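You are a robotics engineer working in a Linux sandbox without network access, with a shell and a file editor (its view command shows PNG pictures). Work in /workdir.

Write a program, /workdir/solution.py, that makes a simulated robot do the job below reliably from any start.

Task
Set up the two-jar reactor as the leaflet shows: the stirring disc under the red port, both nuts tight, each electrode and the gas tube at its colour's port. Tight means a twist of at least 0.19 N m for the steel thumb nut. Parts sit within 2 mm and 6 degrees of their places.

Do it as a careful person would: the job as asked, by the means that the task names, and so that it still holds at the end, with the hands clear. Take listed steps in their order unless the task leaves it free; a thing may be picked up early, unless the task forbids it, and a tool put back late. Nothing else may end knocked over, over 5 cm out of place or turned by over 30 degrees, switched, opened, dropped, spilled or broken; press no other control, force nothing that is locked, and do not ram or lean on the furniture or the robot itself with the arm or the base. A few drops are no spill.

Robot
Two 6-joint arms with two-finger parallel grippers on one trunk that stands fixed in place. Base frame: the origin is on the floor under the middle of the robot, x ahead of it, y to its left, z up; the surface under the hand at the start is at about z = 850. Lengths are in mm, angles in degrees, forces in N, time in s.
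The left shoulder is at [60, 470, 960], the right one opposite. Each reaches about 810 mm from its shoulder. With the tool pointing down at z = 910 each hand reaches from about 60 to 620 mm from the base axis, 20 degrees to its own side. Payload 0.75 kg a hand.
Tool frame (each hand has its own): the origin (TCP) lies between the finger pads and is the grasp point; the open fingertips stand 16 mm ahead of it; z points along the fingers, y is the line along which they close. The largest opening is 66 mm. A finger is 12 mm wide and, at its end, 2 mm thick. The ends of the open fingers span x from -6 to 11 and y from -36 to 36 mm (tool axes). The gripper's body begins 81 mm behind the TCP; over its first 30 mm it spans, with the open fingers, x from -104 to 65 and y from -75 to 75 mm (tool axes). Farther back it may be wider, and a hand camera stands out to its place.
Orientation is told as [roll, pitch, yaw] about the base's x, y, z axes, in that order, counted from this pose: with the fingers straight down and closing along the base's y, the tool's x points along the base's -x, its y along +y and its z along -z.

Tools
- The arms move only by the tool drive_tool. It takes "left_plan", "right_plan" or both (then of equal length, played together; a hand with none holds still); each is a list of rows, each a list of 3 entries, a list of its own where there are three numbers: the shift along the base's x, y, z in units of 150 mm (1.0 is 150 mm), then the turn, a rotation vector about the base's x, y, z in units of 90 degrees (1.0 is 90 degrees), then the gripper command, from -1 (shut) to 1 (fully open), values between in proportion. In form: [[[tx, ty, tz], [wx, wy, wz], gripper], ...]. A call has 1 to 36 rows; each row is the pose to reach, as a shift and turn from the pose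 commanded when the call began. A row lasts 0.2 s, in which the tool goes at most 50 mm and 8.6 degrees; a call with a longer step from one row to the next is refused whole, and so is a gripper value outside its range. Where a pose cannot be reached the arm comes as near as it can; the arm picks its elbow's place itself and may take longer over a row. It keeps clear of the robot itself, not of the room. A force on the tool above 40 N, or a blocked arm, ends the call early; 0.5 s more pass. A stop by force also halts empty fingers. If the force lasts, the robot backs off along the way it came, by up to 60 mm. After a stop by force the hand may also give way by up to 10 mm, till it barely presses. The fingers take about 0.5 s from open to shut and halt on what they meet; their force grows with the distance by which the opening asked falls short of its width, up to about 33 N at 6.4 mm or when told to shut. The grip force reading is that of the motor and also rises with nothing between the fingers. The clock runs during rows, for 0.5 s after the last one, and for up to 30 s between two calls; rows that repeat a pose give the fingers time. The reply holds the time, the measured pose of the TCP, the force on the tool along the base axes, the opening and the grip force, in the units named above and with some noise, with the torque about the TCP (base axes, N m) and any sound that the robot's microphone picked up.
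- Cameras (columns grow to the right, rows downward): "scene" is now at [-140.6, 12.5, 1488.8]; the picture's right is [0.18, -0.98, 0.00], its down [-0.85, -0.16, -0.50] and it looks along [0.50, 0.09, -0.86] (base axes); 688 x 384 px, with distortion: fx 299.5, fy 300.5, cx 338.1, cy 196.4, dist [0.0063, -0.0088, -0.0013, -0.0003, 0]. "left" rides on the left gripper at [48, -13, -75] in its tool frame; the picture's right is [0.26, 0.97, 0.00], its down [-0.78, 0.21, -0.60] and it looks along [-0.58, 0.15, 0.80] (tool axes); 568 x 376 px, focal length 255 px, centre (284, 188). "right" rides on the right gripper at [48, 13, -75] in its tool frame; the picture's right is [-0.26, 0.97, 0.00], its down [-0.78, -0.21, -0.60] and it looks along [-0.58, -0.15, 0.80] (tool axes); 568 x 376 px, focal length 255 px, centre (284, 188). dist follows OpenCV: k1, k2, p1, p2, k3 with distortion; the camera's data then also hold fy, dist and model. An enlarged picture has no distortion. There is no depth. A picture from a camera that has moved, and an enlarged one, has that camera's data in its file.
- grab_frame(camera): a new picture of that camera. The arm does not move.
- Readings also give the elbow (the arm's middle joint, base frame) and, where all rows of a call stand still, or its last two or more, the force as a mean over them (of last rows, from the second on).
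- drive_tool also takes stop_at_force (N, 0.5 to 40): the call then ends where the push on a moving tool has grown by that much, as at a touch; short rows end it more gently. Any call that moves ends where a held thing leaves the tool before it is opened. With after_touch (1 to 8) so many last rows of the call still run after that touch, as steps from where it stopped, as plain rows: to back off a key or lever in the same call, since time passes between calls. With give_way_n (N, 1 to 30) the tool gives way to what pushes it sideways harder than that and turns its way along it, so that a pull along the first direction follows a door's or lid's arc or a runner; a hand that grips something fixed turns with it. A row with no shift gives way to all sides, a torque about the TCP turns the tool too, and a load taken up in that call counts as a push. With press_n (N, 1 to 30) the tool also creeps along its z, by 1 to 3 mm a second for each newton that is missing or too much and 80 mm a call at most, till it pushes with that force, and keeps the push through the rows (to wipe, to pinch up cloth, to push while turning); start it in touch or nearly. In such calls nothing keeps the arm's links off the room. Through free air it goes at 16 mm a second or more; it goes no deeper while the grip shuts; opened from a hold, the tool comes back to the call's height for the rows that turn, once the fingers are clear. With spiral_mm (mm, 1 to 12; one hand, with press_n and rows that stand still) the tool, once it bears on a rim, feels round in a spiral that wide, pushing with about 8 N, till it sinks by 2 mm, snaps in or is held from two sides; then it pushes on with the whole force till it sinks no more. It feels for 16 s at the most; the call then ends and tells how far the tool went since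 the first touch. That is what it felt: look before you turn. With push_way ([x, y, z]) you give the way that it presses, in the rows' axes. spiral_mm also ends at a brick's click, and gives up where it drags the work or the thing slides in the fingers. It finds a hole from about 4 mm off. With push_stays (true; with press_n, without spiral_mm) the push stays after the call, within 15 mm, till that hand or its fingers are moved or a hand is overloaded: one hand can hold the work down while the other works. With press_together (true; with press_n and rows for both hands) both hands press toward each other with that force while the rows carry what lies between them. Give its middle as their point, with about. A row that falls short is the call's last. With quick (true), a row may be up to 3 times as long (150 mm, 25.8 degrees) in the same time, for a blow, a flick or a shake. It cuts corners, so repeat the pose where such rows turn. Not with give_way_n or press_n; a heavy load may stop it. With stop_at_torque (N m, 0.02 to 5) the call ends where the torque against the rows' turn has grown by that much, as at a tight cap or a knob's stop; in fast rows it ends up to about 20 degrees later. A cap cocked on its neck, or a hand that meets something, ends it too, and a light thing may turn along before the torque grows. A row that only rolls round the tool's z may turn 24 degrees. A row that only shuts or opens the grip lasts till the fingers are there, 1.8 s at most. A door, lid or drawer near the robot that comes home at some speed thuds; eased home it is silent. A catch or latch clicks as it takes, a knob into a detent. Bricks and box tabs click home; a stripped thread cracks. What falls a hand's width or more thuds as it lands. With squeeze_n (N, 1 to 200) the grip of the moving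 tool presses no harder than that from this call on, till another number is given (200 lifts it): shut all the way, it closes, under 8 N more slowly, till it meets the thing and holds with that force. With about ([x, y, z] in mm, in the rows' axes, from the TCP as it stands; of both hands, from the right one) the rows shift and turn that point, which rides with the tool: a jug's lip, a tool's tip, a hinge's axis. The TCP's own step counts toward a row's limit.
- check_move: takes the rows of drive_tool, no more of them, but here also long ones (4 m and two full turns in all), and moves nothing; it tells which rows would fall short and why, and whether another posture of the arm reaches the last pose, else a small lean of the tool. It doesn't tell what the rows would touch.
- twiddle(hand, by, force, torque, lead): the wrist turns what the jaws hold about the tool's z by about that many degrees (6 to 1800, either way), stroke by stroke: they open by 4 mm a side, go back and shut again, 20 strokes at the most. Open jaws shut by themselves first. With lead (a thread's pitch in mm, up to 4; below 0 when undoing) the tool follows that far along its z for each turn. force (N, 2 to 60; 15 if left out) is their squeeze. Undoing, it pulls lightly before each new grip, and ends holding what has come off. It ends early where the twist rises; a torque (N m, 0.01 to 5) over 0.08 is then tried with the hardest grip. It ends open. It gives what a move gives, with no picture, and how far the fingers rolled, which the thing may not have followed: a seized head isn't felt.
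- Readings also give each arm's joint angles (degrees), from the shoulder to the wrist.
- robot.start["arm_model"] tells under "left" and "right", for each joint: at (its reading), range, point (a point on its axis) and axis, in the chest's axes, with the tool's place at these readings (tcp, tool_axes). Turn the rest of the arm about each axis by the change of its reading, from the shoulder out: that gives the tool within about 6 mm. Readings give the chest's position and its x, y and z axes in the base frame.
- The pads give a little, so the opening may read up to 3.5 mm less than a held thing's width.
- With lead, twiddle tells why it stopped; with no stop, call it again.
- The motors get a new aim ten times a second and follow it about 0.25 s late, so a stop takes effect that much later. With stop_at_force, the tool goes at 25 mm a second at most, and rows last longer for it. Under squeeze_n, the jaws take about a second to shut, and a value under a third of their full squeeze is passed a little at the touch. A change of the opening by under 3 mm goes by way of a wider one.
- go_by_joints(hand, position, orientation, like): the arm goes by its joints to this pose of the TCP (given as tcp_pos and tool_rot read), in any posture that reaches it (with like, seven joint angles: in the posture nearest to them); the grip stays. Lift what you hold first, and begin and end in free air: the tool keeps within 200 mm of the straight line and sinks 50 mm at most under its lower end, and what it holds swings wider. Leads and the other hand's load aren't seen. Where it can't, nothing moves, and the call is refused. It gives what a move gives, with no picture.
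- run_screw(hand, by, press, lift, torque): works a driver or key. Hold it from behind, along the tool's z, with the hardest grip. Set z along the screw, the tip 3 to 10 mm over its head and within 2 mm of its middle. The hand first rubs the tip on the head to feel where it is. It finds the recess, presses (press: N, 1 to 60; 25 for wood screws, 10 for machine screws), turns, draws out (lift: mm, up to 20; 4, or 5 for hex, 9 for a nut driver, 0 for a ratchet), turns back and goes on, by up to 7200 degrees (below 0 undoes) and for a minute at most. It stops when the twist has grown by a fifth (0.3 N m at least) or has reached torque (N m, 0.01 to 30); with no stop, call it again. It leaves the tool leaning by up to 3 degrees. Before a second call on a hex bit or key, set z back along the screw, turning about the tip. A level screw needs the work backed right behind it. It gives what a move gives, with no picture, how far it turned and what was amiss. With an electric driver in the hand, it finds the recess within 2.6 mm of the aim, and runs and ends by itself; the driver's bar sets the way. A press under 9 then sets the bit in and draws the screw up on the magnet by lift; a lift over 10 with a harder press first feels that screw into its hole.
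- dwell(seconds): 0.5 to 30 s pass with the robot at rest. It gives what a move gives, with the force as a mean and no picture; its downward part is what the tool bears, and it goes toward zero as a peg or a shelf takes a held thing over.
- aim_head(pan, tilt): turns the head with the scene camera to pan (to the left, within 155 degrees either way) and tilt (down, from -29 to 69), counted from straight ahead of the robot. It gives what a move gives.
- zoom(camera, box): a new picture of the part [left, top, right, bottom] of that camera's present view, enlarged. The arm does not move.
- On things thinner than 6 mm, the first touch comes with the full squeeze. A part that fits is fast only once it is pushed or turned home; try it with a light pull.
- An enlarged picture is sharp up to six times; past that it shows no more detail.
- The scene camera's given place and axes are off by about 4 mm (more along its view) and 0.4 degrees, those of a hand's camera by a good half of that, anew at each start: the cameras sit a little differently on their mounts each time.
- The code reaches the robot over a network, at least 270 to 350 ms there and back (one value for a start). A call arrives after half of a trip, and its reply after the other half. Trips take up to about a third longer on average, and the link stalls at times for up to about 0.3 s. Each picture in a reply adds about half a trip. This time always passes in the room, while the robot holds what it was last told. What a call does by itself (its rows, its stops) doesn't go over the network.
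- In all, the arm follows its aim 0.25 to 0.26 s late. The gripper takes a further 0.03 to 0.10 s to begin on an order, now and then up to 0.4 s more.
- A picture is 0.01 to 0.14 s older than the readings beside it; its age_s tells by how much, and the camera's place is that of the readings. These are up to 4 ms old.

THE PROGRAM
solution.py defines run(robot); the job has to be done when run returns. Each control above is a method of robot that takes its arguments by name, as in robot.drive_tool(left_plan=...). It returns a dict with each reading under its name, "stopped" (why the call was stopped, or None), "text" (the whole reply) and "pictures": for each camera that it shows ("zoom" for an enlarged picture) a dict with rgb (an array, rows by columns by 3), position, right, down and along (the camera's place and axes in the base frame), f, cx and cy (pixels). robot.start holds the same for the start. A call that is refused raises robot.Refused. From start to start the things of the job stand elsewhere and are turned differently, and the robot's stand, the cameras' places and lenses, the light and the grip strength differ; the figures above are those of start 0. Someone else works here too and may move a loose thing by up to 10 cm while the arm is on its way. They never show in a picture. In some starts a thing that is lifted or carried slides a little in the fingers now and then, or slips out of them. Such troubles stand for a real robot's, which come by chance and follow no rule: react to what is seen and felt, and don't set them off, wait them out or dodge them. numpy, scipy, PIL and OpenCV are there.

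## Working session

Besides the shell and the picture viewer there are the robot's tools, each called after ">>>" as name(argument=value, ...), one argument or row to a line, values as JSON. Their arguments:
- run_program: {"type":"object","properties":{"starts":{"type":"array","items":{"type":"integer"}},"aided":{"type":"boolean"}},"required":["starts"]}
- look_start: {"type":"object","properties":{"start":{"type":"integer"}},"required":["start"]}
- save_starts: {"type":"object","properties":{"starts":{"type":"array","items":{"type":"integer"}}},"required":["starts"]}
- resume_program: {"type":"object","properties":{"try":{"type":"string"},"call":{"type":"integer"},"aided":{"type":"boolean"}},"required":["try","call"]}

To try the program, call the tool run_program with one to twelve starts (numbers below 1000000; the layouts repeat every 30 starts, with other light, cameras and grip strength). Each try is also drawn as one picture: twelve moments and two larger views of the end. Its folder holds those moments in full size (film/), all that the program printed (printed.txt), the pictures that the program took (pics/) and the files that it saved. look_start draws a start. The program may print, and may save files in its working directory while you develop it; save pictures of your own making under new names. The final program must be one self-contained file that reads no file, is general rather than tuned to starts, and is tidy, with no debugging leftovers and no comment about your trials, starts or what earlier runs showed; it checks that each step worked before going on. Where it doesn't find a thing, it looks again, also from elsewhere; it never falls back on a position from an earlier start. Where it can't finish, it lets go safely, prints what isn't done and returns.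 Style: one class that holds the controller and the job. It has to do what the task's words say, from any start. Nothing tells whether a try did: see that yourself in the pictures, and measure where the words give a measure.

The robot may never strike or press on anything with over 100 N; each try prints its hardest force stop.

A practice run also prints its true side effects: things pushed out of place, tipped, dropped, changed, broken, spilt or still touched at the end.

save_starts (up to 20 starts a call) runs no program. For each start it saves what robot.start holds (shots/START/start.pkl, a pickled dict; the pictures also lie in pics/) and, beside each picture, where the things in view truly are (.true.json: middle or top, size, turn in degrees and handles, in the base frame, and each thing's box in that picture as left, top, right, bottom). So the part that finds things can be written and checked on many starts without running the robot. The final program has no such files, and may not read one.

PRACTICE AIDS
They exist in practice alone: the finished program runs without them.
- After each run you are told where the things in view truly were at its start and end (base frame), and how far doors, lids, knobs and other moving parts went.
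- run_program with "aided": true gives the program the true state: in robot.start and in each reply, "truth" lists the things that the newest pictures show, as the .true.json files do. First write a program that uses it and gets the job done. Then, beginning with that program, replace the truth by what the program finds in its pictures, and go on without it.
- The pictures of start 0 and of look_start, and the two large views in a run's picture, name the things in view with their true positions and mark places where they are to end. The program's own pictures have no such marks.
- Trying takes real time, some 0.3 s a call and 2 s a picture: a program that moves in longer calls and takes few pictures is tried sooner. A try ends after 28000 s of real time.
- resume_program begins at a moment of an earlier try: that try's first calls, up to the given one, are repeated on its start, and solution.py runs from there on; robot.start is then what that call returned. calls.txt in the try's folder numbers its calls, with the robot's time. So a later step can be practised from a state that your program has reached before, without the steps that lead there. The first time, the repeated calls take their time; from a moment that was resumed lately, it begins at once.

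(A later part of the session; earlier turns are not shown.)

View /workdir/pics/m.png

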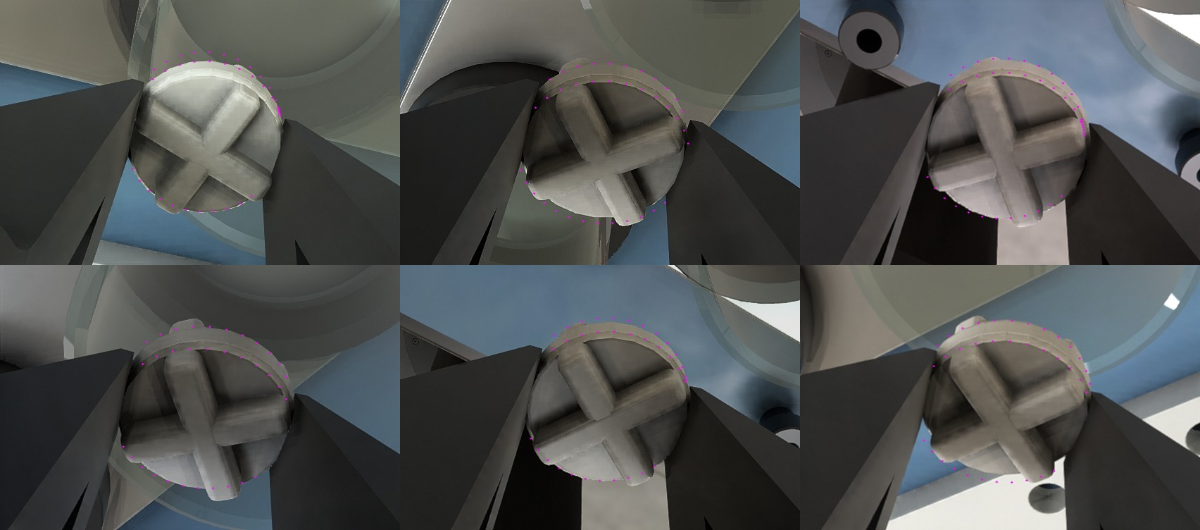

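```bash
cd /workdir && cat dev/x_jar.py; awk '/plan nut/{f=1} f' runs/026_start3/log.txt | grep -v -E " look | down |checkpoint" | cut -c1-200 | sed -n 8,140p
```

```text
from wrap import *
class X(Dev):
    def descend(s,arm,aim,seat,mouths):
        height,slack=s.miss(arm,seat)[Z],0.
        for _ in range(40):
            mouth=max([m for m in mouths if m-2.5<height],default=-9)
            drop=np.clip(min(height-mouth-6,height+1),2.2,12)
            if s.sink(arm,aim,drop): raise Trouble('stopped')
            before,height=height,s.miss(arm,seat)[Z]
            slack=slack+drop-(before-height) if before-height<.5*drop else 0
            s.trace('down',s.miss(arm,seat),slack,arm.force)
            if height<5 or slack>5: break
        return height,slack
    def wobble(s,arm,seat,r,twist,n=12,**o):
        tool=s.tool(arm);c=np.r_[seat[:2,3],(tool@arm.held.pose)[Z,3]];m=s.miss(arm,seat)
        path=[]
        for k in range(1,n+1):
            a=2*np.pi*k/(n-2);e=k<n
            path.append(s.reading_for(arm,motion([-m[0]+e*r*np.cos(a),-m[1]+e*r*np.sin(a),0,0,0,e*twist*DEG*np.sin(2*a)],c)@tool))
        return s.send(arm,path,**o)
    def variant(s,v,arm,seat,k):
        if v=='circ': s.wobble(arm,seat,1+.5*k,0)
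        if v=='twist': s.wobble(arm,seat,0,5)
        if v=='both': s.wobble(arm,seat,1+.5*k,5)
        if v=='press': s.wobble(arm,seat,1+.5*k,5,press_n=3,push_way=s.downward(arm))
        if v=='spiral': s.send(arm,[arm.read]*2,press_n=4,spiral_mm=3,push_way=s.downward(arm))
        if v=='turn':
            tool=s.tool(arm);c=np.r_[seat[:2,3],50];m=s.miss(arm,seat);sg=(1,-1,-1,1)[k]
            s.send(arm,[s.reading_for(arm,motion([-m[0]*j/5,-m[1]*j/5,0,0,0,sg*4*j*DEG],c)@tool) for j in range(1,6)],eager=1)
    def trial(s,first):
        s.survey();open('/workdir/dev/truth_%d.pkl'%first,'wb').write(pickle.dumps((s.org,s.truths,s.loose)))
        s.most=3;step=s.todo[first%2];V=['circ','twist','both','press','spiral','turn'];res=[]
        def get():
            s.look_for(['jar']);way=min((s.plan(b,step) for b in s.loose if b.name=='jar'),key=lambda w:w.cost);s.take(way);return way
        way=s.persist(get);arm=way.arm;n=0
        for rep in range(12):
            if rep%4==0: seat0=s.line_up(arm,s.stand.pose@way.seat,12)
            else: s.measure_held(arm)
            yaw=s.dice.uniform(-15,15);seat=seat0@spin(Z,yaw*DEG);off=s.dice.normal(size=2)*.4;seat=shift(*off)@seat
            s.settle(arm,shift(z=20)@seat@inv(arm.held.pose),1.2,3,3)
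            h,sl=s.descend(arm,seat,seat,[12,8]);v=V[(n+first)%6];out='d'
            if h>5:
                n+=1;out='%s@%d:X'%(v,h)
                for k in range(3):
                    s.variant(v,arm,seat,k);h=s.miss(arm,seat)[Z];s.trace('rub',v,s.miss(arm,seat),arm.force,str(s.reply['stopped'])[:150])
                    if h>5.5 and v not in('press','spiral'):
                        s.sink(arm,seat,1.5);h=s.miss(arm,seat)[Z];s.trace('after',s.miss(arm,seat),arm.force)
                    if h<5.5: out=out[:-1]+str(k+1);break
            res.append(out);s.trace('result',out,yaw,off)
            s.glide(arm,shift(z=28-h)@s.tool(arm),6)
            if s.robot.t>620: break
        print(*res);s.picture(arm);s.truth_now('jar stand')
def go(robot):
    i=int(os.getcwd().split('start')[1]);x=X(robot)
    try: x.trial(i)
    except (Trouble,Enough) as e: print('trouble',e)
114 245s see_jar sc 0.79 n 189 [0.2 -0.4 0.5 -0.1 0.0 -0.0] True [-27.9 180.6 0.5 -0.1 -0.2 -0.0] 0.45
116 249s see_jar sc 0.91 n 136 [-0.3 0.2 0.8 0.0 0.0 -0.1] True [-28.2 180.8 1.3 -0.0 -0.1 -0.1] 0.45
121 257s grip [-0.2 -0.5 -0.9 0.3 -0.4 -0.4] 56.10
124 267s held sc 0.52 n 169 [0.1 0.3 -0.6 -0.3 -0.1 -0.0] sc 0.52 n 169 [0.1 0.3 -0.6 -0.3 -0.1 -0.0]
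126 267s host sc 0.62 n 478 [0.5 -0.2 0.2 -0.0 0.0 -0.3]
141 299s spiral [0.7 -4.6 0.9 -2.7 -1.1 -0.0] stopped in row 2 (left hand): it sank and bears again, or is held from two sides; the commanded pose is now the measured one
147 305s host sc 0.63 n 779 [0.0 -0.1 -0.1 0.0 -0.0 -0.0]
147 305s sits_jar sc 0.86 n 162 [-0.5 0.6 -0.4 0.0 -0.1 0.0]
147 305s truth [('jar', '[0.0 -52.0 49.0]', 0), ('jar', '[62.0 189.0 35.0]', 0), ('jar stand', '[0.0 0.0 57.0]', 0)]
147 305s plan jar left 10 0.46 [63.0 191.1 0.1 0.0 -0.0 -0.0] [0.0 52.0 14.0 0.0 0.0 -60.0] 0
150 314s see_jar sc 0.81 n 186 [-0.5 -1.8 -0.0 0.1 -0.3 0.0] True [62.7 189.4 0.0 0.1 -0.3 -0.0] 0.32
152 317s see_jar sc 0.81 n 177 [-0.1 0.1 -0.1 -0.1 0.2 -0.0] True [62.5 189.5 -0.1 -0.0 -0.1 -0.0] 0.32
160 329s grip [0.5 -0.9 -0.1 -0.1 -0.0 -0.1] 56.00
163 337s held sc 0.72 n 184 [0.1 0.0 0.3 0.2 -0.0 -0.0] sc 0.73 n 184 [0.1 0.0 0.3 0.2 -0.0 -0.0]
165 337s host sc 0.70 n 697 [0.0 -0.0 0.1 -0.1 -0.0 -0.1]
176 362s spiral [0.7 -1.6 0.0 -0.7 -0.1 -0.2] stopped in row 2 (left hand): it sank and bears again, or is held from two sides; the commanded pose is now the measured one
182 368s host sc 0.67 n 1246 [0.2 -0.0 0.2 -0.0 -0.1 0.0]
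182 368s sits_jar sc 0.74 n 169 [0.1 -0.1 -0.2 0.0 -0.1 -0.0]
182 368s truth [('jar', '[0.0 -52.0 49.0]', 0), ('jar', '[0.0 52.0 49.0]', 0)]
182 368s plan disc left 10 0.71 [37.3 331.4 0.1 0.0 0.0 0.0] [0.0 52.0 18.0 0.0 0.0 -60.0] 0
185 378s see_disc sc 0.89 n 62 [-0.4 -2.9 -0.2 -0.0 0.0 0.5] True [36.9 328.5 -0.2 -0.0 0.0 0.5] 0.68
188 383s see_disc sc 0.87 n 62 [-0.1 0.2 -0.3 -0.0 -0.1 0.5] True [36.8 328.6 -0.4 -0.0 -0.0 1.0] 0.68
197 394s grip [-0.8 1.0 0.5 0.0 0.3 -0.1] 18.40
200 402s held sc 0.45 n 34 [0.2 -0.3 0.4 -0.6 -0.3 0.0] sc 0.62 n 33 [0.5 -0.7 0.7 2.9 1.6 -0.1]
202 402s host sc 0.61 n 846 [0.1 0.1 0.1 -0.1 -0.0 -0.0]
211 419s over [0.5 0.3 45.4 0.3 -0.2 0.0] [-2.2 3.9 -1.9] 20.71
216 424s host sc 0.64 n 956 [0.2 -0.0 0.0 -0.0 -0.1 -0.0]
216 424s sits_disc sc 0.55 n 63 [0.4 0.7 -0.0 0.0 0.0 -0.0]
216 424s truth [('disc', '[0.0 53.0 23.0]', 0)]
216 424s plan collar left 35 5.44 [75.5 267.4 0.0 -0.1 0.0 0.0] [0.0 -52.0 77.0 0.0 0.0 -60.0] 0
219 437s see_collar sc 0.74 n 176 [-0.1 -0.6 -0.0 -0.2 0.1 -0.0] True [75.4 266.7 -0.0 -0.3 0.2 -0.0] 0.75
221 441s see_collar sc 0.70 n 175 [-1.0 0.2 -0.0 -0.1 0.1 -0.0] True [74.4 266.9 -0.0 -0.4 0.2 -0.0] 0.75
225 448s grip [0.3 -0.4 -0.9 0.0 0.1 0.0] 56.70
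228 458s held sc 0.64 n 164 [-0.1 0.5 -0.2 -0.1 -0.1 0.0] sc 0.62 n 164 [-0.1 0.6 -0.1 -0.0 -0.1 0.0]
230 458s host sc 0.58 n 361 [-0.0 0.0 0.0 -0.0 -0.0 0.1]
250 488s host sc 0.57 n 494 [-0.0 0.2 -0.1 0.0 -0.1 0.1]
250 488s sits_collar sc 0.75 n 176 [0.5 -0.5 -0.9 0.2 0.1 0.0]
250 488s truth [('collar', '[0.0 -52.0 84.0]', 0), ('collar', '[-6.0 441.0 1.0]', 0), ('jar stand', '[0.0 0.0 57.0]', 0)]
250 488s plan collar left 10 0.73 [-5.6 440.8 -5.5 0.1 -0.1 2.3] [0.0 52.0 77.0 0.0 0.0 -60.0] 0
253 498s see_collar sc 0.81 n 176 [-0.8 1.0 -0.1 -0.1 0.0 -2.3] True [-6.4 441.8 -5.6 0.1 -0.1 -0.0] 0.39
255 502s see_collar sc 0.76 n 177 [-0.2 0.3 -0.1 -0.1 0.0 0.1] True [-6.6 442.0 -5.7 0.0 -0.1 0.0] 0.39
259 509s grip [-0.1 -0.1 -0.4 0.2 -0.1 -0.1] 56.30
262 518s held sc 0.68 n 165 [0.5 -0.7 -1.0 0.2 -0.0 0.0] sc 0.68 n 165 [0.6 -0.7 -1.1 0.2 -0.0 0.0]
264 518s host sc 0.57 n 611 [0.6 -0.7 0.1 -0.1 -0.0 0.0]
282 547s host sc 0.67 n 918 [0.0 0.2 0.2 -0.0 -0.0 0.1]
282 547s sits_collar sc 0.79 n 176 [-0.6 1.2 -1.2 -0.2 0.1 0.0]
282 547s truth [('collar', '[0.0 -52.0 84.0]', 0), ('collar', '[0.0 53.0 84.0]', 0)]
282 547s plan lid right 10 1.20 [-63.6 -297.7 0.8 0.3 0.3 177.4] [0.0 0.0 92.0 0.0 0.0 0.0] 0
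286 561s see_lid sc 0.85 n 289 [0.6 -0.9 0.2 0.4 0.0 0.2] True [-63.0 -298.5 1.0 -0.2 0.3 177.6] 0.85
288 565s see_lid sc 0.86 n 273 [0.2 -0.1 0.4 0.1 0.0 -0.1] True [-62.8 -298.6 1.4 -0.2 0.2 177.5] 0.85
297 577s grip [0.6 0.8 -0.2 0.0 -0.1 0.0] 55.80
301 591s held sc 0.89 n 287 [0.1 0.2 0.0 -0.0 0.1 -0.1] sc 0.89 n 287 [0.1 0.2 0.0 -0.0 0.1 -0.1]
303 591s host sc 0.56 n 416 [0.4 0.1 -0.0 0.0 0.0 -0.2]
321 620s host sc 0.68 n 116 [-0.2 -0.2 0.0 0.0 0.0 -0.3]
321 620s sits_lid sc 0.78 n 282 [-0.8 0.0 0.7 -0.3 -0.0 0.1]
321 620s truth [('lid', '[0.0 0.0 97.0]', 0)]
321 620s plan nut left 25 2.78 [-64.1 -39.9 -0.0 0.0 0.0 149.9] [0.0 98.0 108.3 0.0 0.0 0.0] 0
325 636s see_nut sc 0.63 n 93 [-0.1 1.5 0.0 -0.0 0.0 -0.0] True [-64.2 -38.4 0.0 0.1 -0.0 149.9] 
328 641s see_nut sc 0.64 n 92 [-0.8 0.7 -0.1 -0.0 0.1 -0.0] True [-65.0 -37.7 -0.1 0.1 -0.1 149.9] 
339 656s grip [0.0 -0.7 -0.8 0.0 0.1 -0.0] 25.20
342 662s held sc 0.69 n 87 [-0.2 0.1 0.7 0.0 0.7 0.0] sc 0.72 n 86 [-0.7 0.1 1.0 -0.2 0.9 -0.0]
344 662s host sc 0.80 n 406 [0.0 0.2 0.4 -0.0 -0.0 -0.2]
356 681s stall 5.25
357 681s held sc 0.78 n 87 [-0.2 -0.0 0.1 -0.0 0.3 -0.0] sc 0.77 n 87 [-0.4 -0.0 0.2 -0.1 0.4 -0.0]
367 693s stall 5.29
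368 693s held sc 0.78 n 86 [-0.2 -0.0 0.1 -0.1 0.2 -0.0] sc 0.79 n 86 [-0.2 -0.1 0.2 -0.1 0.2 -0.0]
384 712s host sc 0.90 n 486 [-0.1 0.2 0.1 -0.1 -0.0 -0.3]
384 712s sits_nut sc 0.67 n 93 [-0.5 -0.2 -0.7 -0.1 0.5 -0.0]
384 712s truth [('nut', '[86.0 86.0 6.0]', 0), ('nut', '[0.0 98.0 115.0]', 0), ('jar stand', '[0.0 0.0 57.0]', 0)]
387 718s host sc 0.85 n 881 [0.1 0.4 0.2 -0.0 -0.0 -0.1]
387 718s sits_nut sc 0.57 n 93 [-0.3 0.3 0.0 -0.1 -0.0 0.0]
390 725s screw left 0.00 6.30
392 729s back [-0.9 5.5 -1.6 0.9 0.7 0.0] 0.04
396 734s gripped [-0.7 0.5 -0.7 0.3 0.3 0.1] 25.00 [-1.8 4.0 -0.2]
397 738s turned 279.80 5.52 [-1.6 -1.4 5.0] -0.01 [-0.9 1.2 3.3] 
400 745s back [1.6 0.9 7.8 -0.4 -0.1 0.1] -0.03
405 751s gripped [-0.6 0.8 -1.1 0.3 0.3 0.2] 25.30 [-4.4 4.0 0.1]
406 755s turned 279.57 4.75 [-2.4 -1.1 3.7] 0.04 [-3.2 5.0 0.8] 
409 762s back [4.3 2.7 11.1 -0.2 -0.2 -0.2] -0.01
413 767s gripped [-1.1 0.3 -1.9 0.1 0.2 -0.1] 25.10 [0.7 -0.7 -4.0]
414 772s turned 279.75 3.97 [-2.0 -1.1 2.7] 0.03 [1.8 -2.7 -1.3] 
417 778s back [2.6 2.3 9.1 -0.1 -0.2 0.0] -0.01
419 781s gripped [-0.6 -0.6 -0.1 -0.2 0.2 0.3] 24.20 [1.0 -1.0 8.8]
420 785s turned 279.75 3.19 [-1.1 -1.4 3.0] 0.01 [0.7 -1.0 5.0] 
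423 791s back [3.2 1.9 5.4 0.2 0.1 0.2] 0.02
425 794s gripped [-1.2 1.1 -1.6 0.1 0.2 0.2] 25.00 [-0.3 -1.1 -4.3]
426 798s turned 279.52 2.42 [-1.6 -1.2 1.8] 0.03 [5.7 -5.9 -0.9] 
429 805s back [2.8 2.5 8.1 0.4 0.1 -0.4] 0.04
431 807s gripped [-0.9 0.7 -1.8 -0.1 0.2 0.3] 25.00 [4.7 -5.5 0.9]
432 812s turned 279.26 1.64 [-1.7 -0.8 0.8] 0.03 [2.4 -4.6 -2.8] 
435 818s back [2.9 1.0 9.2 -0.1 0.0 0.0] 0.02
438 822s gripped [-1.8 -1.0 -0.6 0.0 0.1 -0.6] 25.00 [2.0 -4.3 -0.7]
439 827s turned 279.35 0.86 [-1.4 -1.1 1.3] 0.03 [3.0 -5.9 -0.5] 
442 833s back [3.1 0.4 10.6 -0.2 -0.3 -0.2] 0.04
447 839s gripped [-2.0 -1.9 2.2 -0.2 -0.0 -0.2] 24.80 [1.6 -1.4 0.3]
448 844s turned 279.41 0.09 [0.9 -1.8 3.2] 0.08 [5.3 -6.2 -0.6] 
451 850s back [2.2 0.3 11.0 -0.4 -0.5 -0.2] -0.02
456 856s gripped [-1.3 1.5 0.8 0.7 0.3 0.1] 24.80 [-2.5 1.8 1.2]
458 861s turned 111.31 0 [-2.7 0.4 3.5] -0.03 [-1.9 3.9 -3.0] ow 8 (left hand): the held thing left th
461 866s back [0.5 0.8 22.1 -0.4 -1.0 0.1] 0.01
466 872s gripped [-1.5 -1.5 3.3 -0.5 -0.2 -0.2] 24.80 [4.4 -4.8 0.2]
468 876s turned 40.62 0 [-7.3 -7.1 1.6] 0.01 [1.3 -4.6 0.7] ow 4 (left hand): the held thing left th
471 880s back [0.8 1.3 8.9 0.6 -0.9 -0.3] 0.00
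476 886s gripped [-0.7 -1.5 2.6 -0.3 -0.3 0.0] 24.70 [0.4 0.1 0.3]
478 889s turned 46.06 0 [0.3 -0.6 2.5] 0.02 [-3.8 4.5 -0.2] ow 5 (left hand): the held thing left th
481 893s back [-1.5 0.7 7.0 1.3 -0.5 -0.6] -0.01
484 897s gripped [0.5 -0.5 0.3 -0.6 -0.1 0.0] 24.40 [2.8 -4.0 -0.2]
486 901s turned 51.76 0 [-0.6 -0.4 0.1] 0.06 [-2.4 1.2 -3.9] ow 6 (left hand): the held thing left th
489 905s back [-0.1 0.8 7.5 1.9 -0.9 -0.1] -0.00
494 912s gripped [1.0 1.0 2.7 -0.1 -0.2 0.0] 24.50 [-3.5 3.3 0.8]
496 915s turned 48.17 0 [-0.7 -0.5 -3.5] 0.05 [1.4 -0.9 0.5] ow 5 (left hand): the held thing left th
498 918s trouble the nut does not get tight
498 918s truth [('jar', '[1.0 -51.0 49.0]', 0), ('collar', '[2.0 -51.0 84.0]', 0), ('jar', '[2.0 53.0 49.0]', 0), ('collar', '[2.0 53.0 84.0]', 0), ('disc', '[2.0 54.0 23.0]', 0), ('lid', '[2.0 1.0 97
501 923s host sc 0.79 n 854 [2.5 1.3 0.4 -0.0 0.1 -0.4]
501 923s sits_nut sc 0.62 n 93 [-0.4 -0.2 -0.6 0.6 0.1 -0.0]
504 930s screw left 0.00 0.00
506 934s back [-3.7 2.8 -0.2 1.1 0.5 -0.4] 0.02
508 937s gripped [-1.0 -0.6 1.0 -0.2 0.3 0.2] 24.80 [-1.4 2.8 5.6]
510 941s turned 55.07 0 [4.2 2.2 0.9] -0.17 [-3.1 6.4 2.4] ow 6 (left hand): the held thing left th
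513 945s back [-1.6 -1.8 18.9 0.5 -1.8 -0.7] -0.01
518 951s gripped [1.9 0.6 1.8 -0.1 -0.1 0.2] 24.70 [-1.5 2.0 0.7]
520 954s turned 6.66 0 [-1.0 -4.4 2.0] -0.08 [5.1 -11.7 0.0] eft hand): the torque grew by the amount
523 960s back [-2.5 -0.9 12.7 -0.2 1.1 0.0] -0.03
526 964s gripped [0.9 1.0 0.1 0.2 -0.1 0.2] 24.50 [2.4 -2.2 0.5]
527 965s tight -28.70 0.15 None
528 967s tight -26.09 0.13 None
529 968s tight -23.50 0.16 None
530 970s tight -21.09 0.13 None
531 971s tight -18.99 0.16 None
532 973s tight -16.28 0.23 None
533 974s tight -13.97 0.14 None
534 976s tight -11.32 0.18 None
535 977s tight -9.38 0.23 None
```

```bash
cd /workdir && awk '$1>=526 && $1<=566' runs/026_start3/log.txt | cut -c1-260; grep -E "^(457|458|467|468) " runs/026_start3/calls.log | cut -c1-420; for k in 0 1 2 4 13 15 19; do echo == $k; grep -E " screw | turned | tight |trouble|truth.*nut" runs/026_start$k/log.txt | awk '{ if($3=="tight") printf "%s:%s ",$4,$5; else if($3=="turned") printf "T%d(h%s,z%s,%s) ",$4,$5,$8,$9; else print "\n" substr($0,1,200)}'; done
```

```text
526 964s gripped [0.9 1.0 0.1 0.2 -0.1 0.2] 24.50 [2.4 -2.2 0.5]
527 965s tight -28.70 0.15 None
528 967s tight -26.09 0.13 None
529 968s tight -23.50 0.16 None
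530 970s tight -21.09 0.13 None
531 971s tight -18.99 0.16 None
532 973s tight -16.28 0.23 None
533 974s tight -13.97 0.14 None
534 976s tight -11.32 0.18 None
535 977s tight -9.38 0.23 None
536 979s tight -6.38 0.20 None
537 980s tight -3.17 0.06 None
538 982s tight -0.56 0.11 None
539 983s tight 1.76 0.13 None
540 985s tight 4.09 0.15 None
541 986s tight 6.23 0.13 None
542 988s tight 8.38 0.20 None
543 989s tight 11.55 0.12 None
544 991s tight 15.06 -0.03 None
545 992s tight 17.33 -0.03 stopped in row 3 (left hand): the held thing left the tool; the commanded pose is now the measured one
549 999s back [-9.1 -11.8 0.8 1.4 1.6 -3.9] -0.28
554 1006s gripped [6.2 5.1 0.5 0.0 0.0 1.7] 21.40 [-1.2 -9.7 2.7]
554 1006s trouble the fingers missed the nut on its stud
554 1006s truth [('jar', '[36.0 -32.0 49.0]', 0), ('collar', '[36.0 -32.0 84.0]', 0), ('jar', '[21.0 70.0 49.0]', 0), ('collar', '[21.0 71.0 84.0]', 0), ('disc', '[22.0 72.0 23.0]', 0), ('lid', '[29.0 19.0 97.0]', 0), ('bushing', '[-84.0 261.0 9.0]', 0), ('bus
557 1013s look l sc 0.17 n 799 [0.0 -0.0 0.0 0.0 0.0 -0.0]
558 1013s host sc 0.08 n 842 [-2.4 1.5 -0.0 0.0 -0.0 -0.1]
558 1013s sits_nut sc 0.05 n 92 [-0.0 0.1 -0.3 0.1 -0.0 -0.0]
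560 1020s look l sc 0.22 n 936 [0.0 -0.0 0.0 0.0 -0.0 -0.0]
561 1020s host sc 0.09 n 941 [-1.6 1.2 -0.0 0.0 0.0 -0.1]
561 1020s sits_nut sc 0.04 n 93 [-0.0 -0.2 0.1 0.1 -0.0 0.0]
563 1028s look l sc 0.23 n 428 [0.2 -0.0 -0.1 -0.0 -0.1 -0.0]
564 1028s host sc 0.09 n 393 [0.4 1.5 0.0 0.0 0.0 0.1]
564 1028s sits_nut sc 0.09 n 93 [-0.0 -0.2 -0.5 0.1 0.0 0.0]
564 1028s trouble the nut is not seen on its stud
564 1028s truth [('jar', '[36.0 -32.0 49.0]', 0), ('collar', '[36.0 -32.0 84.0]', 0), ('jar', '[21.0 70.0 49.0]', 0), ('collar', '[21.0 71.0 84.0]', 0), ('disc', '[22.0 72.0 23.0]', 0), ('lid', '[29.0 19.0 97.0]', 0), ('bushing', '[-84.0 261.0 9.0]', 0), ('bus
566 1036s look l sc 0.17 n 791 [0.1 0.0 -0.0 0.0 -0.0 0.0]
457 860.1 drive_tool {'left_plan': 17, 'stop_at_torque': 0.15} stopped in row 8 (left hand): the held thing left the tool; the commanded pose is now the measured one | left joints allow a turn about the tool's z of: [200.0, -140.0] / stopped in row 8 (left hand): the held thing left the tool; the commanded pose is now the measured one
458 861.3 drive_tool {'left_plan': 1} None | left joints allow a turn about the tool's z of: [200.0, -140.0]
467 874.6 drive_tool {'left_plan': 17, 'stop_at_torque': 0.15} stopped in row 4 (left hand): the held thing left the tool; the commanded pose is now the measured one | left joints allow a turn about the tool's z of: [270.0, -70.0] / stopped in row 4 (left hand): the held thing left the tool; the commanded pose is now the measured one
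468 875.9 drive_tool {'left_plan': 1} None | left joints allow a turn about the tool's z of: [270.0, -70.0]
== 0

353 638s truth [('nut', '[0.0 98.0 115.0]', 0), ('nut', '[-64.0 -40.0 6.0]', 0), ('jar stand', '[0.0 0.0 57.0]', 0)]

359 650s screw left 0.00 6.30
T280(h5.52,z7.9],0.04) T280(h4.74,z5.4],0.00) T279(h3.96,z4.7],-0.01) T279(h3.19,z3.9],0.01) T280(h2.41,z2.3],0.03) T280(h1.63,z1.2],0.05) T279(h0.85,z-0.7],0.04) T256(h0.14,z-0.7],-0.03) -29.21:0.20 -26.78:0.19 -24.58:0.28 -21.78:0.26 -19.23:0.23 -16.63:0.18 -13.83:0.13 -11.03:0.08 -8.29:0.02 -6.29:0.11 -4.28:0.19 -2.28:0.30 0.14:0.34 2.34:0.31 4.95:0.35 7.16:0.42 9.59:0.34 12.22:0.43 14.73:0.34 17.64:0.33 20.88:0.19 23.69:0.15 26.11:0.14 28.52:0.21 
489 874s truth [('nut', '[-1.0 99.0 109.0]', 0), ('nut', '[0.0 -97.0 115.0]', 0)]

495 887s screw right 0.00 4.40
T279(h3.62,z2.9],-0.01) T278(h2.85,z3.2],-0.01) T280(h2.07,z2.1],0.02) T279(h1.29,z-0.3],0.02) T280(h0.51,z-0.7],0.03) T279(h0,z0.4],0.02) T278(h0,z-0.5],0.01) T256(h0,z-0.8],-0.12) -29.09:0.24 -27.06:0.25 -24.73:0.30 -22.45:0.37 -20.05:0.38 == 1

208 374s trouble the disc is not where it was

208 374s truth [('jar', '[0.0 -52.0 49.0]', 0), ('collar', '[-56.0 379.0 7.0]', 0), ('jar', '[0.0 52.0 49.0]', 0), ('collar', '[89.0 371.0 7.0]', 0), ('lid', '[-64.0 -269.0 5.0]', 0), ('bushing', '[-5

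453 756s truth [('nut', '[0.0 98.0 115.0]', 0), ('nut', '[-62.0 -120.0 6.0]', 0), ('jar stand', '[0.0 0.0 57.0]', 0)]

459 770s screw left 0.00 5.71
T279(h4.94,z11.4],-0.01) T279(h4.16,z2.8],0.01) T279(h3.38,z2.0],0.03) T278(h2.61,z1.5],0.01) T279(h1.83,z3.8],0.05) T278(h1.06,z1.7],0.03) T278(h0.28,z0.5],0.02) T278(h0,z5.2],0.03) T279(h0,z-1.1],0.05) T102(h0,z-1.3],-0.04) -28.47:0.07 -25.51:0.03 -23.15:0.03 -20.83:0.13 -18.35:0.08 -16.16:0.19 -13.72:0.19 -11.55:0.19 -9.11:0.27 -6.99:0.28 -4.76:0.35 -2.42:0.31 2.61:0.04 4.30:0.09 6.82:0.08 9.65:0.10 12.17:0.11 13.80:0.20 15.24:0.39 19.68:0.02 22.58:0.03 25.10:0.03 27.55:0.05 29.22:0.14 
615 1031s truth [('nut', '[8.0 98.0 109.0]', 0), ('nut', '[0.0 -98.0 115.0]', 0)]

621 1042s screw right 8.00 5.21
T154(h4.78,z6.0],0.00) T154(h4.35,z10.1],0.03) T154(h3.92,z8.5],0.01) T154(h3.49,z3.0],0.03) T154(h3.06,z4.3],0.04) T154(h2.63,z7.7],0.02) T154(h2.20,z7.0],0.02) T155(h1.77,z1.2],0.03) T154(h1.34,z3.8],0.03) T155(h0.91,z2.4],0.06) T154(h0.48,z-1.6],0.04) T154(h0.05,z-0.9],0.03) T154(h0,z5.9],0.04) T155(h0,z-0.5],0.04) T154(h0,z2.5],0.16) T38(h0,z2.8],0.03) -28.48:0.12 -26.00:0.10 -22.67:0.06 -20.69:0.09 -18.16:0.06 -15.67:0.08 -13.26:0.10 -10.99:0.12 -8.32:0.16 -6.08:0.19 -3.73:0.21 -1.25:0.14 1.29:0.20 4.72:0.01 6.42:0.18 9.03:0.10 11.74:0.11 14.16:0.12 16.32:0.22 18.34:0.25 20.88:0.24 24.04:0.18 25.87:0.31 28.18:0.29 == 2

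473 997s truth [('nut', '[0.0 98.0 115.0]', 0), ('nut', '[-63.0 -41.0 6.0]', 0), ('jar stand', '[0.0 0.0 57.0]', 0)]

479 1011s screw left 0.00 5.58
T279(h4.80,z4.8],0.01) T280(h4.02,z3.2],0.03) T279(h3.25,z6.1],0.03) T279(h2.47,z2.0],0.08) T279(h1.69,z0.9],0.03) T279(h0.92,z2.8],0.03) T279(h0.14,z-1.0],0.02) T279(h0,z-1.0],0.00) T84(h0,z0.7],-0.08) -28.43:0.12 -26.06:0.09 -23.80:0.12 -21.20:0.14 -18.25:0.15 -16.00:0.17 -12.65:0.05 -10.26:0.04 -8.11:0.12 -5.72:0.10 -3.37:0.12 -1.07:0.18 1.37:0.26 3.67:0.24 5.92:0.20 8.54:0.22 11.38:0.23 14.26:0.15 16.72:0.17 18.43:0.31 20.53:0.31 24.54:0.10 26.97:0.20 28.99:0.20 
671 1311s truth [('nut', '[3.0 98.0 109.0]', 0), ('nut', '[0.0 -98.0 115.0]', 0)]

677 1324s screw right 0.00 4.19
T279(h3.41,z6.8],-0.02) T279(h2.63,z4.5],0.01) T279(h1.86,z1.8],0.02) T279(h1.08,z2.7],0.02) T279(h0.30,z-1.0],0.02) T279(h0,z-0.1],0.03) T279(h0,z-1.3],0.04) T279(h0,z0.9],0.03) T280(h0,z0.2],0.03) T41(h0,z-3.0],-0.10) -28.88:0.20 -26.21:0.18 -23.40:0.09 -20.71:0.12 -18.30:0.10 -15.11:0.02 -12.81:0.08 -10.51:0.08 -9.05:0.23 -6.55:0.25 -4.17:0.26 -2.07:0.33 0.70:0.28 2.51:0.34 5.75:0.25 8.01:0.33 10.41:0.29 13.13:0.25 16.12:0.16 18.91:0.16 21.02:0.14 23.49:0.19 25.61:0.24 27.91:0.28 
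860 1634s trouble there is no way to take the bushing

860 1634s truth [('jar', '[2.0 -52.0 49.0]', 0), ('collar', '[3.0 51.0 84.0]', 0), ('jar', '[2.0 52.0 49.0]', 0), ('collar', '[2.0 -53.0 84.0]', 0), ('disc', '[4.0 51.0 23.0]', 0), ('lid', '[2.0 1.0 9

860 1634s trouble there is no way to take the bushing

860 1634s truth [('jar', '[2.0 -52.0 49.0]', 0), ('collar', '[3.0 51.0 84.0]', 0), ('jar', '[2.0 52.0 49.0]', 0), ('collar', '[2.0 -53.0 84.0]', 0), ('disc', '[4.0 51.0 23.0]', 0), ('lid', '[2.0 1.0 9

860 1634s trouble there is no way to take the bushing

860 1634s truth [('jar', '[2.0 -52.0 49.0]', 0), ('collar', '[3.0 51.0 84.0]', 0), ('jar', '[2.0 52.0 49.0]', 0), ('collar', '[2.0 -53.0 84.0]', 0), ('disc', '[4.0 51.0 23.0]', 0), ('lid', '[2.0 1.0 9

860 1634s trouble there is no way to take the bushing

860 1634s truth [('jar', '[2.0 -52.0 49.0]', 0), ('collar', '[3.0 51.0 84.0]', 0), ('jar', '[2.0 52.0 49.0]', 0), ('collar', '[2.0 -53.0 84.0]', 0), ('disc', '[4.0 51.0 23.0]', 0), ('lid', '[2.0 1.0 9

860 1634s trouble there is no way to take the bushing

860 1634s truth [('jar', '[2.0 -52.0 49.0]', 0), ('collar', '[3.0 51.0 84.0]', 0), ('jar', '[2.0 52.0 49.0]', 0), ('collar', '[2.0 -53.0 84.0]', 0), ('disc', '[4.0 51.0 23.0]', 0), ('lid', '[2.0 1.0 9
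== 4

371 727s truth [('nut', '[0.0 98.0 115.0]', 0), ('jar stand', '[0.0 0.0 57.0]', 0)]

377 742s screw left 0.00 6.22
T279(h5.45,z3.6],0.03) T279(h4.67,z5.4],0.03) T280(h3.89,z5.2],0.02) T279(h3.12,z3.4],0.05) T279(h2.34,z4.2],0.01) T279(h1.56,z1.4],0.02) T279(h0.79,z4.2],0.05) T260(h0.06,z0.0],0.01) -29.15:0.21 -27.28:0.25 -25.01:0.27 -22.41:0.25 -19.92:0.28 -17.53:0.28 -14.85:0.30 -12.05:0.30 -9.94:0.28 -6.45:0.14 -3.91:0.16 -1.89:0.18 0.55:0.22 2.84:0.26 5.31:0.27 7.80:0.28 11.88:-0.02 14.19:0.06 16.89:0.04 19.00:0.07 21.26:0.11 23.62:0.11 26.05:0.11 29.76:-0.05 
511 981s truth [('nut', '[8.0 97.0 109.0]', 0), ('nut', '[0.0 -99.0 115.0]', 0)]

517 995s screw right 0.00 6.06
T279(h5.29,z7.4],0.01) T279(h4.51,z2.9],0.07) T279(h3.73,z7.0],-0.02) T279(h2.96,z2.2],0.02) T279(h2.18,z0.1],0.03) T278(h1.40,z2.6],0.01) T279(h0.63,z-1.6],0.03) T279(h0,z0.5],0.03) T78(h0,z1.5],-0.09) T90(h0,z1.4],0.19) -28.73:0.19 -26.51:0.20 -24.10:0.24 -21.77:0.29 -19.35:0.30 -16.82:0.29 -14.05:0.23 -11.60:0.20 -8.88:0.26 -5.69:0.12 -4.28:0.29 -2.10:0.36 1.25:0.23 3.37:0.24 5.95:0.26 8.33:0.31 11.41:0.20 13.44:0.26 15.16:0.39 17.31:0.44 == 13

305 555s truth [('nut', '[0.0 98.0 115.0]', 0), ('nut', '[76.0 -124.0 6.0]', 0)]

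311 568s screw left 0.00 6.30
T279(h5.52,z5.1],0.03) T279(h4.75,z4.4],0.03) T279(h3.97,z3.3],-0.00) T279(h3.19,z5.3],0.04) T279(h2.42,z1.5],0.05) T278(h1.64,z0.4],0.01) T278(h0.87,z-0.7],0.03) T258(h0.15,z-0.1],-0.04) -29.15:0.25 -26.88:0.24 -24.67:0.22 -22.28:0.31 -19.91:0.34 -17.44:0.33 -14.76:0.32 -12.06:0.24 -8.97:0.15 -6.51:0.16 -4.21:0.15 -1.33:0.14 0.36:0.24 2.95:0.25 5.33:0.31 8.05:0.25 10.93:0.21 12.09:0.34 14.22:0.43 16.55:0.44 
406 736s trouble there is no way to take the nut

406 736s truth [('jar', '[1.0 -52.0 49.0]', 0), ('collar', '[1.0 -52.0 84.0]', 0), ('jar', '[2.0 51.0 49.0]', 0), ('collar', '[2.0 51.0 84.0]', 0), ('lid', '[2.0 -1.0 97.0]', 0), ('bushing', '[112.0 1

406 736s trouble there is no way to take the nut

406 736s truth [('jar', '[1.0 -52.0 49.0]', 0), ('collar', '[1.0 -52.0 84.0]', 0), ('jar', '[2.0 51.0 49.0]', 0), ('collar', '[2.0 51.0 84.0]', 0), ('lid', '[2.0 -1.0 97.0]', 0), ('bushing', '[112.0 1

406 736s trouble there is no way to take the nut

406 736s truth [('jar', '[1.0 -52.0 49.0]', 0), ('collar', '[1.0 -52.0 84.0]', 0), ('jar', '[2.0 51.0 49.0]', 0), ('collar', '[2.0 51.0 84.0]', 0), ('lid', '[2.0 -1.0 97.0]', 0), ('bushing', '[112.0 1

406 736s trouble there is no way to take the nut

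406 736s truth [('jar', '[1.0 -52.0 49.0]', 0), ('collar', '[1.0 -52.0 84.0]', 0), ('jar', '[2.0 51.0 49.0]', 0), ('collar', '[2.0 51.0 84.0]', 0), ('lid', '[2.0 -1.0 97.0]', 0), ('bushing', '[112.0 1

406 736s trouble there is no way to take the nut

406 736s truth [('jar', '[1.0 -52.0 49.0]', 0), ('collar', '[1.0 -52.0 84.0]', 0), ('jar', '[2.0 51.0 49.0]', 0), ('collar', '[2.0 51.0 84.0]', 0), ('lid', '[2.0 -1.0 97.0]', 0), ('bushing', '[112.0 1
== 15

113 255s trouble the nut has gone from under the hand

113 255s truth [('jar', '[-13.0 199.0 35.0]', 0), ('collar', '[-27.0 467.0 1.0]', 0), ('jar', '[70.0 180.0 35.0]', 0), ('collar', '[83.0 362.0 7.0]', 0), ('disc', '[13.0 277.0 5.0]', 0), ('lid', '[-63

197 443s trouble row 1 steps farther than a row can; nothing moved

197 443s truth [('jar', '[-1.0 -51.0 49.0]', 0), ('jar', '[70.0 180.0 35.0]', 0), ('collar', '[83.0 362.0 7.0]', 0), ('lid', '[-63.0 -247.0 5.0]', 0), ('bushing', '[-62.0 82.0 9.0]', 0), ('bushing', '

198 443s trouble row 1 steps farther than a row can; nothing moved

198 443s truth [('jar', '[-1.0 -51.0 49.0]', 0), ('jar', '[70.0 180.0 35.0]', 0), ('collar', '[83.0 362.0 7.0]', 0), ('lid', '[-63.0 -247.0 5.0]', 0), ('bushing', '[-62.0 82.0 9.0]', 0), ('bushing', '

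199 443s trouble row 1 steps farther than a row can; nothing moved

199 443s truth [('jar', '[-1.0 -51.0 49.0]', 0), ('jar', '[70.0 180.0 35.0]', 0), ('collar', '[83.0 362.0 7.0]', 0), ('lid', '[-63.0 -247.0 5.0]', 0), ('bushing', '[-62.0 82.0 9.0]', 0), ('bushing', '

200 443s trouble row 1 steps farther than a row can; nothing moved

200 443s truth [('jar', '[-1.0 -51.0 49.0]', 0), ('jar', '[70.0 180.0 35.0]', 0), ('collar', '[83.0 362.0 7.0]', 0), ('lid', '[-63.0 -247.0 5.0]', 0), ('bushing', '[-62.0 82.0 9.0]', 0), ('bushing', '

519 958s truth [('nut', '[0.0 98.0 115.0]', 0), ('nut', '[66.0 -97.0 6.0]', 0), ('jar stand', '[0.0 0.0 57.0]', 0)]

525 970s screw left 4.00 5.01
T279(h4.24,z3.9],-0.02) T279(h3.46,z7.6],0.02) T279(h2.69,z4.3],0.01) T279(h1.91,z9.1],0.02) T279(h1.13,z4.1],0.02) T279(h0.36,z-1.6],0.04) T279(h0,z-3.5],0.02) T278(h0,z0.0],0.17) T16(h0,z0.3],-0.18) -29.51:0.19 -27.04:0.26 -24.74:0.34 -22.53:0.34 -20.19:0.40 -17.87:0.43 
677 1251s truth [('nut', '[-2.0 100.0 109.0]', 0), ('nut', '[0.0 -96.0 115.0]', 0)]

683 1264s screw right 0.00 6.30
T279(h5.52,z2.9],0.03) T279(h4.75,z6.0],0.05) T279(h3.97,z0.3],0.05) T278(h3.20,z2.3],0.03) T279(h2.42,z3.6],0.04) T279(h1.64,z-0.3],0.03) T279(h0.87,z1.4],0.03) T247(h0.18,z-0.2],-0.05) -28.87:0.18 -26.45:0.20 -23.35:0.15 -20.86:0.13 -18.01:0.08 -15.72:0.11 -13.83:0.17 -11.82:0.25 -9.43:0.26 -6.93:0.30 -4.74:0.33 -2.43:0.36 -0.13:0.45 == 19

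351 642s truth [('nut', '[0.0 98.0 115.0]', 0), ('jar stand', '[0.0 0.0 57.0]', 0)]

357 656s screw left 0.00 6.30
T279(h5.52,z5.9],0.01) T279(h4.75,z4.6],-0.00) T279(h3.97,z4.3],0.03) T279(h3.19,z3.0],0.04) T280(h2.42,z2.3],0.05) T279(h1.64,z1.1],0.04) T280(h0.86,z-0.5],0.02) T226(h0.23,z0.3],-0.07) -29.37:0.24 -25.96:0.11 -23.67:0.12 -21.40:0.12 -18.82:0.18 -16.49:0.19 -13.76:0.19 -11.62:0.20 -8.93:0.28 -6.73:0.26 -4.51:0.31 -2.19:0.35 0.62:0.32 4.06:0.16 6.66:0.16 9.12:0.15 11.29:0.16 13.86:0.20 16.27:0.26 18.24:0.29 21.62:0.20 22.59:0.39 27.26:0.08 29.86:0.06 
493 893s truth [('nut', '[2.0 98.0 109.0]', 0), ('nut', '[1.0 -98.0 115.0]', 0)]

499 907s screw right 0.00 6.07
T278(h5.30,z7.0],0.03) T279(h4.52,z4.7],0.06) T279(h3.75,z2.7],0.05) T279(h2.97,z6.5],0.01) T278(h2.20,z3.0],0.01) T278(h1.42,z-0.4],0.03) T280(h0.64,z0.1],0.03) T246(h0,z-1.5],-0.05) -29.41:0.25 -26.57:0.21 -24.11:0.23 -21.39:0.16 -18.45:0.09 -15.79:0.10 -14.13:0.15 -11.64:0.20 -9.60:0.27 -7.41:0.30 -5.23:0.33 -2.66:0.34 -0.06:0.35 2.53:0.34 4.93:0.30 7.73:0.27 10.58:0.23 12.89:0.20 15.85:0.16 18.62:0.13 21.45:0.09 23.54:0.17 25.54:0.17 27.83:0.26 
686 1216s trouble the bushing has gone from under the hand

686 1216s truth [('jar', '[0.0 -54.0 49.0]', 0), ('collar', '[1.0 -55.0 84.0]', 0), ('jar', '[2.0 50.0 49.0]', 0), ('collar', '[3.0 50.0 84.0]', 0), ('disc', '[17.0 43.0 28.0]', 116), ('lid', '[1.0 -1
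```

```bash
cd /workdir && awk '$1>=543 && $1<=555' runs/026_start3/calls.log | cut -c1-330; sed -n 540,556p runs/026_start3/calls.txt | cut -c1-250; for k in 0 1 2 4 13 15 19; do echo == $k; grep -A3 -E "turned .*(torque|left th)" runs/026_start$k/log.txt | grep -v tight | cut -c1-150; done
```

```text
543 989.2 drive_tool {'left_plan': 3} None | left joints allow a turn about the tool's z of: [160.0, -180.0]
544 990.7 drive_tool {'left_plan': 3} None | left joints allow a turn about the tool's z of: [160.0, -190.0]
545 992.3 drive_tool {'left_plan': 3} stopped in row 3 (left hand): the held thing left the tool; the commanded pose is now the measured one | left joints allow a turn about the tool's z of: [150.0, -190.0] / stopped in row 3 (left hand): the held thing left the tool; the commanded pose is now the measured one
546 993.5 drive_tool {'left_plan': 1} None | left joints allow a turn about the tool's z of: [160.0, -190.0]
547 995.0 drive_tool {'left_plan': 2} None | left joints allow a turn about the tool's z of: [160.0, -190.0]
548 996.7 drive_tool {'left_plan': 4} None | left joints allow a turn about the tool's z of: [160.0, -190.0]
549 999.2 drive_tool {'left_plan': 8} None | left joints allow a turn about the tool's z of: [310.0, -30.0]
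550 1000.8 drive_tool {'left_plan': 3} None | left joints allow a turn about the tool's z of: [310.0, -30.0]
551 1001.9 drive_tool {'left_plan': 1} None | left joints allow a turn about the tool's z of: [310.0, -30.0]
552 1003.1 drive_tool {'left_plan': 1} None | left joints allow a turn about the tool's z of: [310.0, -30.0]
553 1004.2 drive_tool {'left_plan': 1} None | left joints allow a turn about the tool's z of: [310.0, -30.0]
554 1005.7 drive_tool {'left_plan': 2} None | left joints allow a turn about the tool's z of: [310.0, -30.0]
555 1011.3 drive_tool {'left_plan': 21} None | left joints allow a turn about the tool's z of: [200.0, -150.0]
540 984.8 s drive_tool
541 986.3 s drive_tool
542 987.8 s drive_tool
543 989.2 s drive_tool
544 990.7 s drive_tool
545 992.3 s drive_tool
546 993.5 s drive_tool
547 995.0 s drive_tool
548 996.7 s drive_tool
549 999.2 s drive_tool
550 1000.8 s drive_tool
551 1001.9 s drive_tool
552 1003.1 s drive_tool
553 1004.2 s drive_tool
554 1005.7 s drive_tool
555 1011.3 s drive_tool
556 1013.2 s drive_tool
== 0
416 765s turned 256.99 0.14 [1.4 0.5 -0.7] -0.03 [2.5 -3.2 -8.3] eft hand): the torque grew by the amount
419 770s back [2.9 -3.0 12.1 0.9 -0.6 -0.3] -0.02
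422 774s gripped [-1.5 -0.9 1.3 -0.4 0.1 0.1] 24.90 [0.0 0.0 -2.2]
--
556 1006s turned 256.10 0 [-0.7 1.3 -0.8] -0.12 [0.3 1.8 -7.2] ght hand): the torque grew by the amount
559 1013s back [1.2 -3.0 24.7 0.5 0.6 -0.5] -0.01
564 1019s gripped [-0.3 0.2 0.3 0.3 0.2 -0.1] 24.40 [1.0 2.3 -3.5]
== 1
541 920s turned 102.81 0 [-1.5 0.8 -1.3] -0.04 [-6.0 4.8 -2.5] eft hand): the torque grew by the amount
544 924s back [1.8 0.7 6.6 -0.3 -0.0 0.2] 0.05
546 926s gripped [0.7 2.1 -1.1 0.3 -0.2 0.2] 23.60 [1.8 0.0 1.9]
--
748 1242s turned 38.07 0 [4.2 -7.4 2.8] 0.03 [-4.7 -8.3 -6.0] ght hand): the torque grew by the amount
751 1246s back [3.6 -2.2 17.4 0.6 -1.1 -0.3] -0.01
756 1252s gripped [4.5 -1.0 -0.3 0.2 -0.2 -0.3] 25.20 [1.4 -0.6 0.2]
== 2
549 1147s turned 84.01 0 [-3.0 -0.7 0.7] -0.08 [-5.5 6.8 -4.4] eft hand): the torque grew by the amount
552 1151s back [0.2 0.1 12.1 -0.7 0.1 0.4] -0.01
557 1157s gripped [0.9 -0.3 -4.6 0.1 0.1 0.3] 24.60 [1.8 -3.5 2.6]
--
752 1469s turned 41.52 0 [4.6 -4.0 -3.0] -0.10 [3.5 1.1 -4.3] ght hand): the torque grew by the amount
755 1474s back [-9.4 8.1 14.2 -0.3 -0.5 1.7] -0.02
758 1478s gripped [0.1 -0.1 0.1 0.0 -0.3 0.1] 24.80 [2.1 0.9 3.5]
== 4
437 865s turned 260.30 0.06 [1.0 0.3 0.0] 0.01 [-2.3 1.6 -11.9] eft hand): the torque grew by the amount
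440 871s back [1.1 -0.1 24.9 0.3 -0.6 -0.3] -0.01
445 878s gripped [0.5 -0.0 1.8 -0.1 -0.3 0.2] 24.20 [2.6 -2.8 -0.4]
--
586 1132s turned 78.29 0 [-1.0 1.7 1.5] -0.09 [-0.2 0.5 -4.1] w 8 (right hand): the held thing left th
589 1137s back [0.3 2.5 18.1 0.7 0.6 -0.0] 0.04
592 1142s gripped [0.6 -0.9 -0.3 -0.4 -0.0 0.1] 25.00 [0.5 1.6 -0.2]
594 1146s turned 90.50 0 [10.4 -13.3 1.4] 0.19 [-0.5 -9.6 -2.5] ght hand): the torque grew by the amount
597 1150s back [3.3 -2.8 8.3 -0.3 -0.4 -0.3] -0.03
600 1154s gripped [2.9 -1.2 -0.8 0.2 -0.2 -0.1] 23.90 [4.4 3.7 3.9]
== 13
372 689s turned 258.58 0.15 [2.6 0.2 -0.1] -0.04 [0.2 1.0 -6.0] eft hand): the torque grew by the amount
375 694s back [0.8 0.1 28.9 -0.1 -0.5 -0.4] -0.01
380 700s gripped [-0.0 -0.2 -3.0 0.2 0.1 0.2] 24.10 [4.8 -4.1 -0.1]
== 15
593 1105s turned 16.49 0 [-1.8 0.9 0.3] -0.18 [4.5 -5.8 -5.0] eft hand): the torque grew by the amount
596 1109s back [-3.1 -0.8 11.1 -0.2 1.5 -0.3] 0.02
601 1115s gripped [0.7 0.8 1.5 -0.0 -0.2 0.3] 24.40 [-1.6 3.5 1.0]
--
746 1386s turned 247.81 0.18 [-1.7 5.1 -0.2] -0.05 [-2.4 1.7 -7.9] ght hand): the torque grew by the amount
749 1391s back [-1.0 -0.9 27.5 1.3 0.3 -0.3] -0.02
754 1398s gripped [-0.3 0.8 3.1 0.2 -0.1 -0.0] 24.70 [3.0 2.4 0.2]
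== 19
421 779s turned 226.44 0.23 [5.3 2.5 0.3] -0.07 [1.5 6.5 -8.1] eft hand): the torque grew by the amount
424 784s back [5.3 2.5 15.1 0.8 -2.0 0.1] 0.04
428 789s gripped [-0.2 0.1 0.8 -0.5 0.0 0.0] 24.70 [1.0 -3.8 -0.2]
--
566 1034s turned 246.79 0 [-3.4 3.0 -1.5] -0.05 [-0.4 2.4 -10.4] ght hand): the torque grew by the amount
569 1039s back [2.6 -3.5 24.2 1.3 0.5 -0.9] -0.05
574 1045s gripped [-1.2 0.2 -0.6 -0.0 0.0 0.2] 24.90 [1.7 2.6 -0.2]
```

```bash
cd /workdir && python3 - <<'E'
import cv2
a=cv2.imread('runs/026_start3/film.png');print(a.shape)
cv2.imwrite('pics/m.png',cv2.resize(a[620:980,0:640],None,fx=2.2,fy=2.2,interpolation=cv2.INTER_CUBIC))
E
```

```text
(1000, 1280, 3)
```

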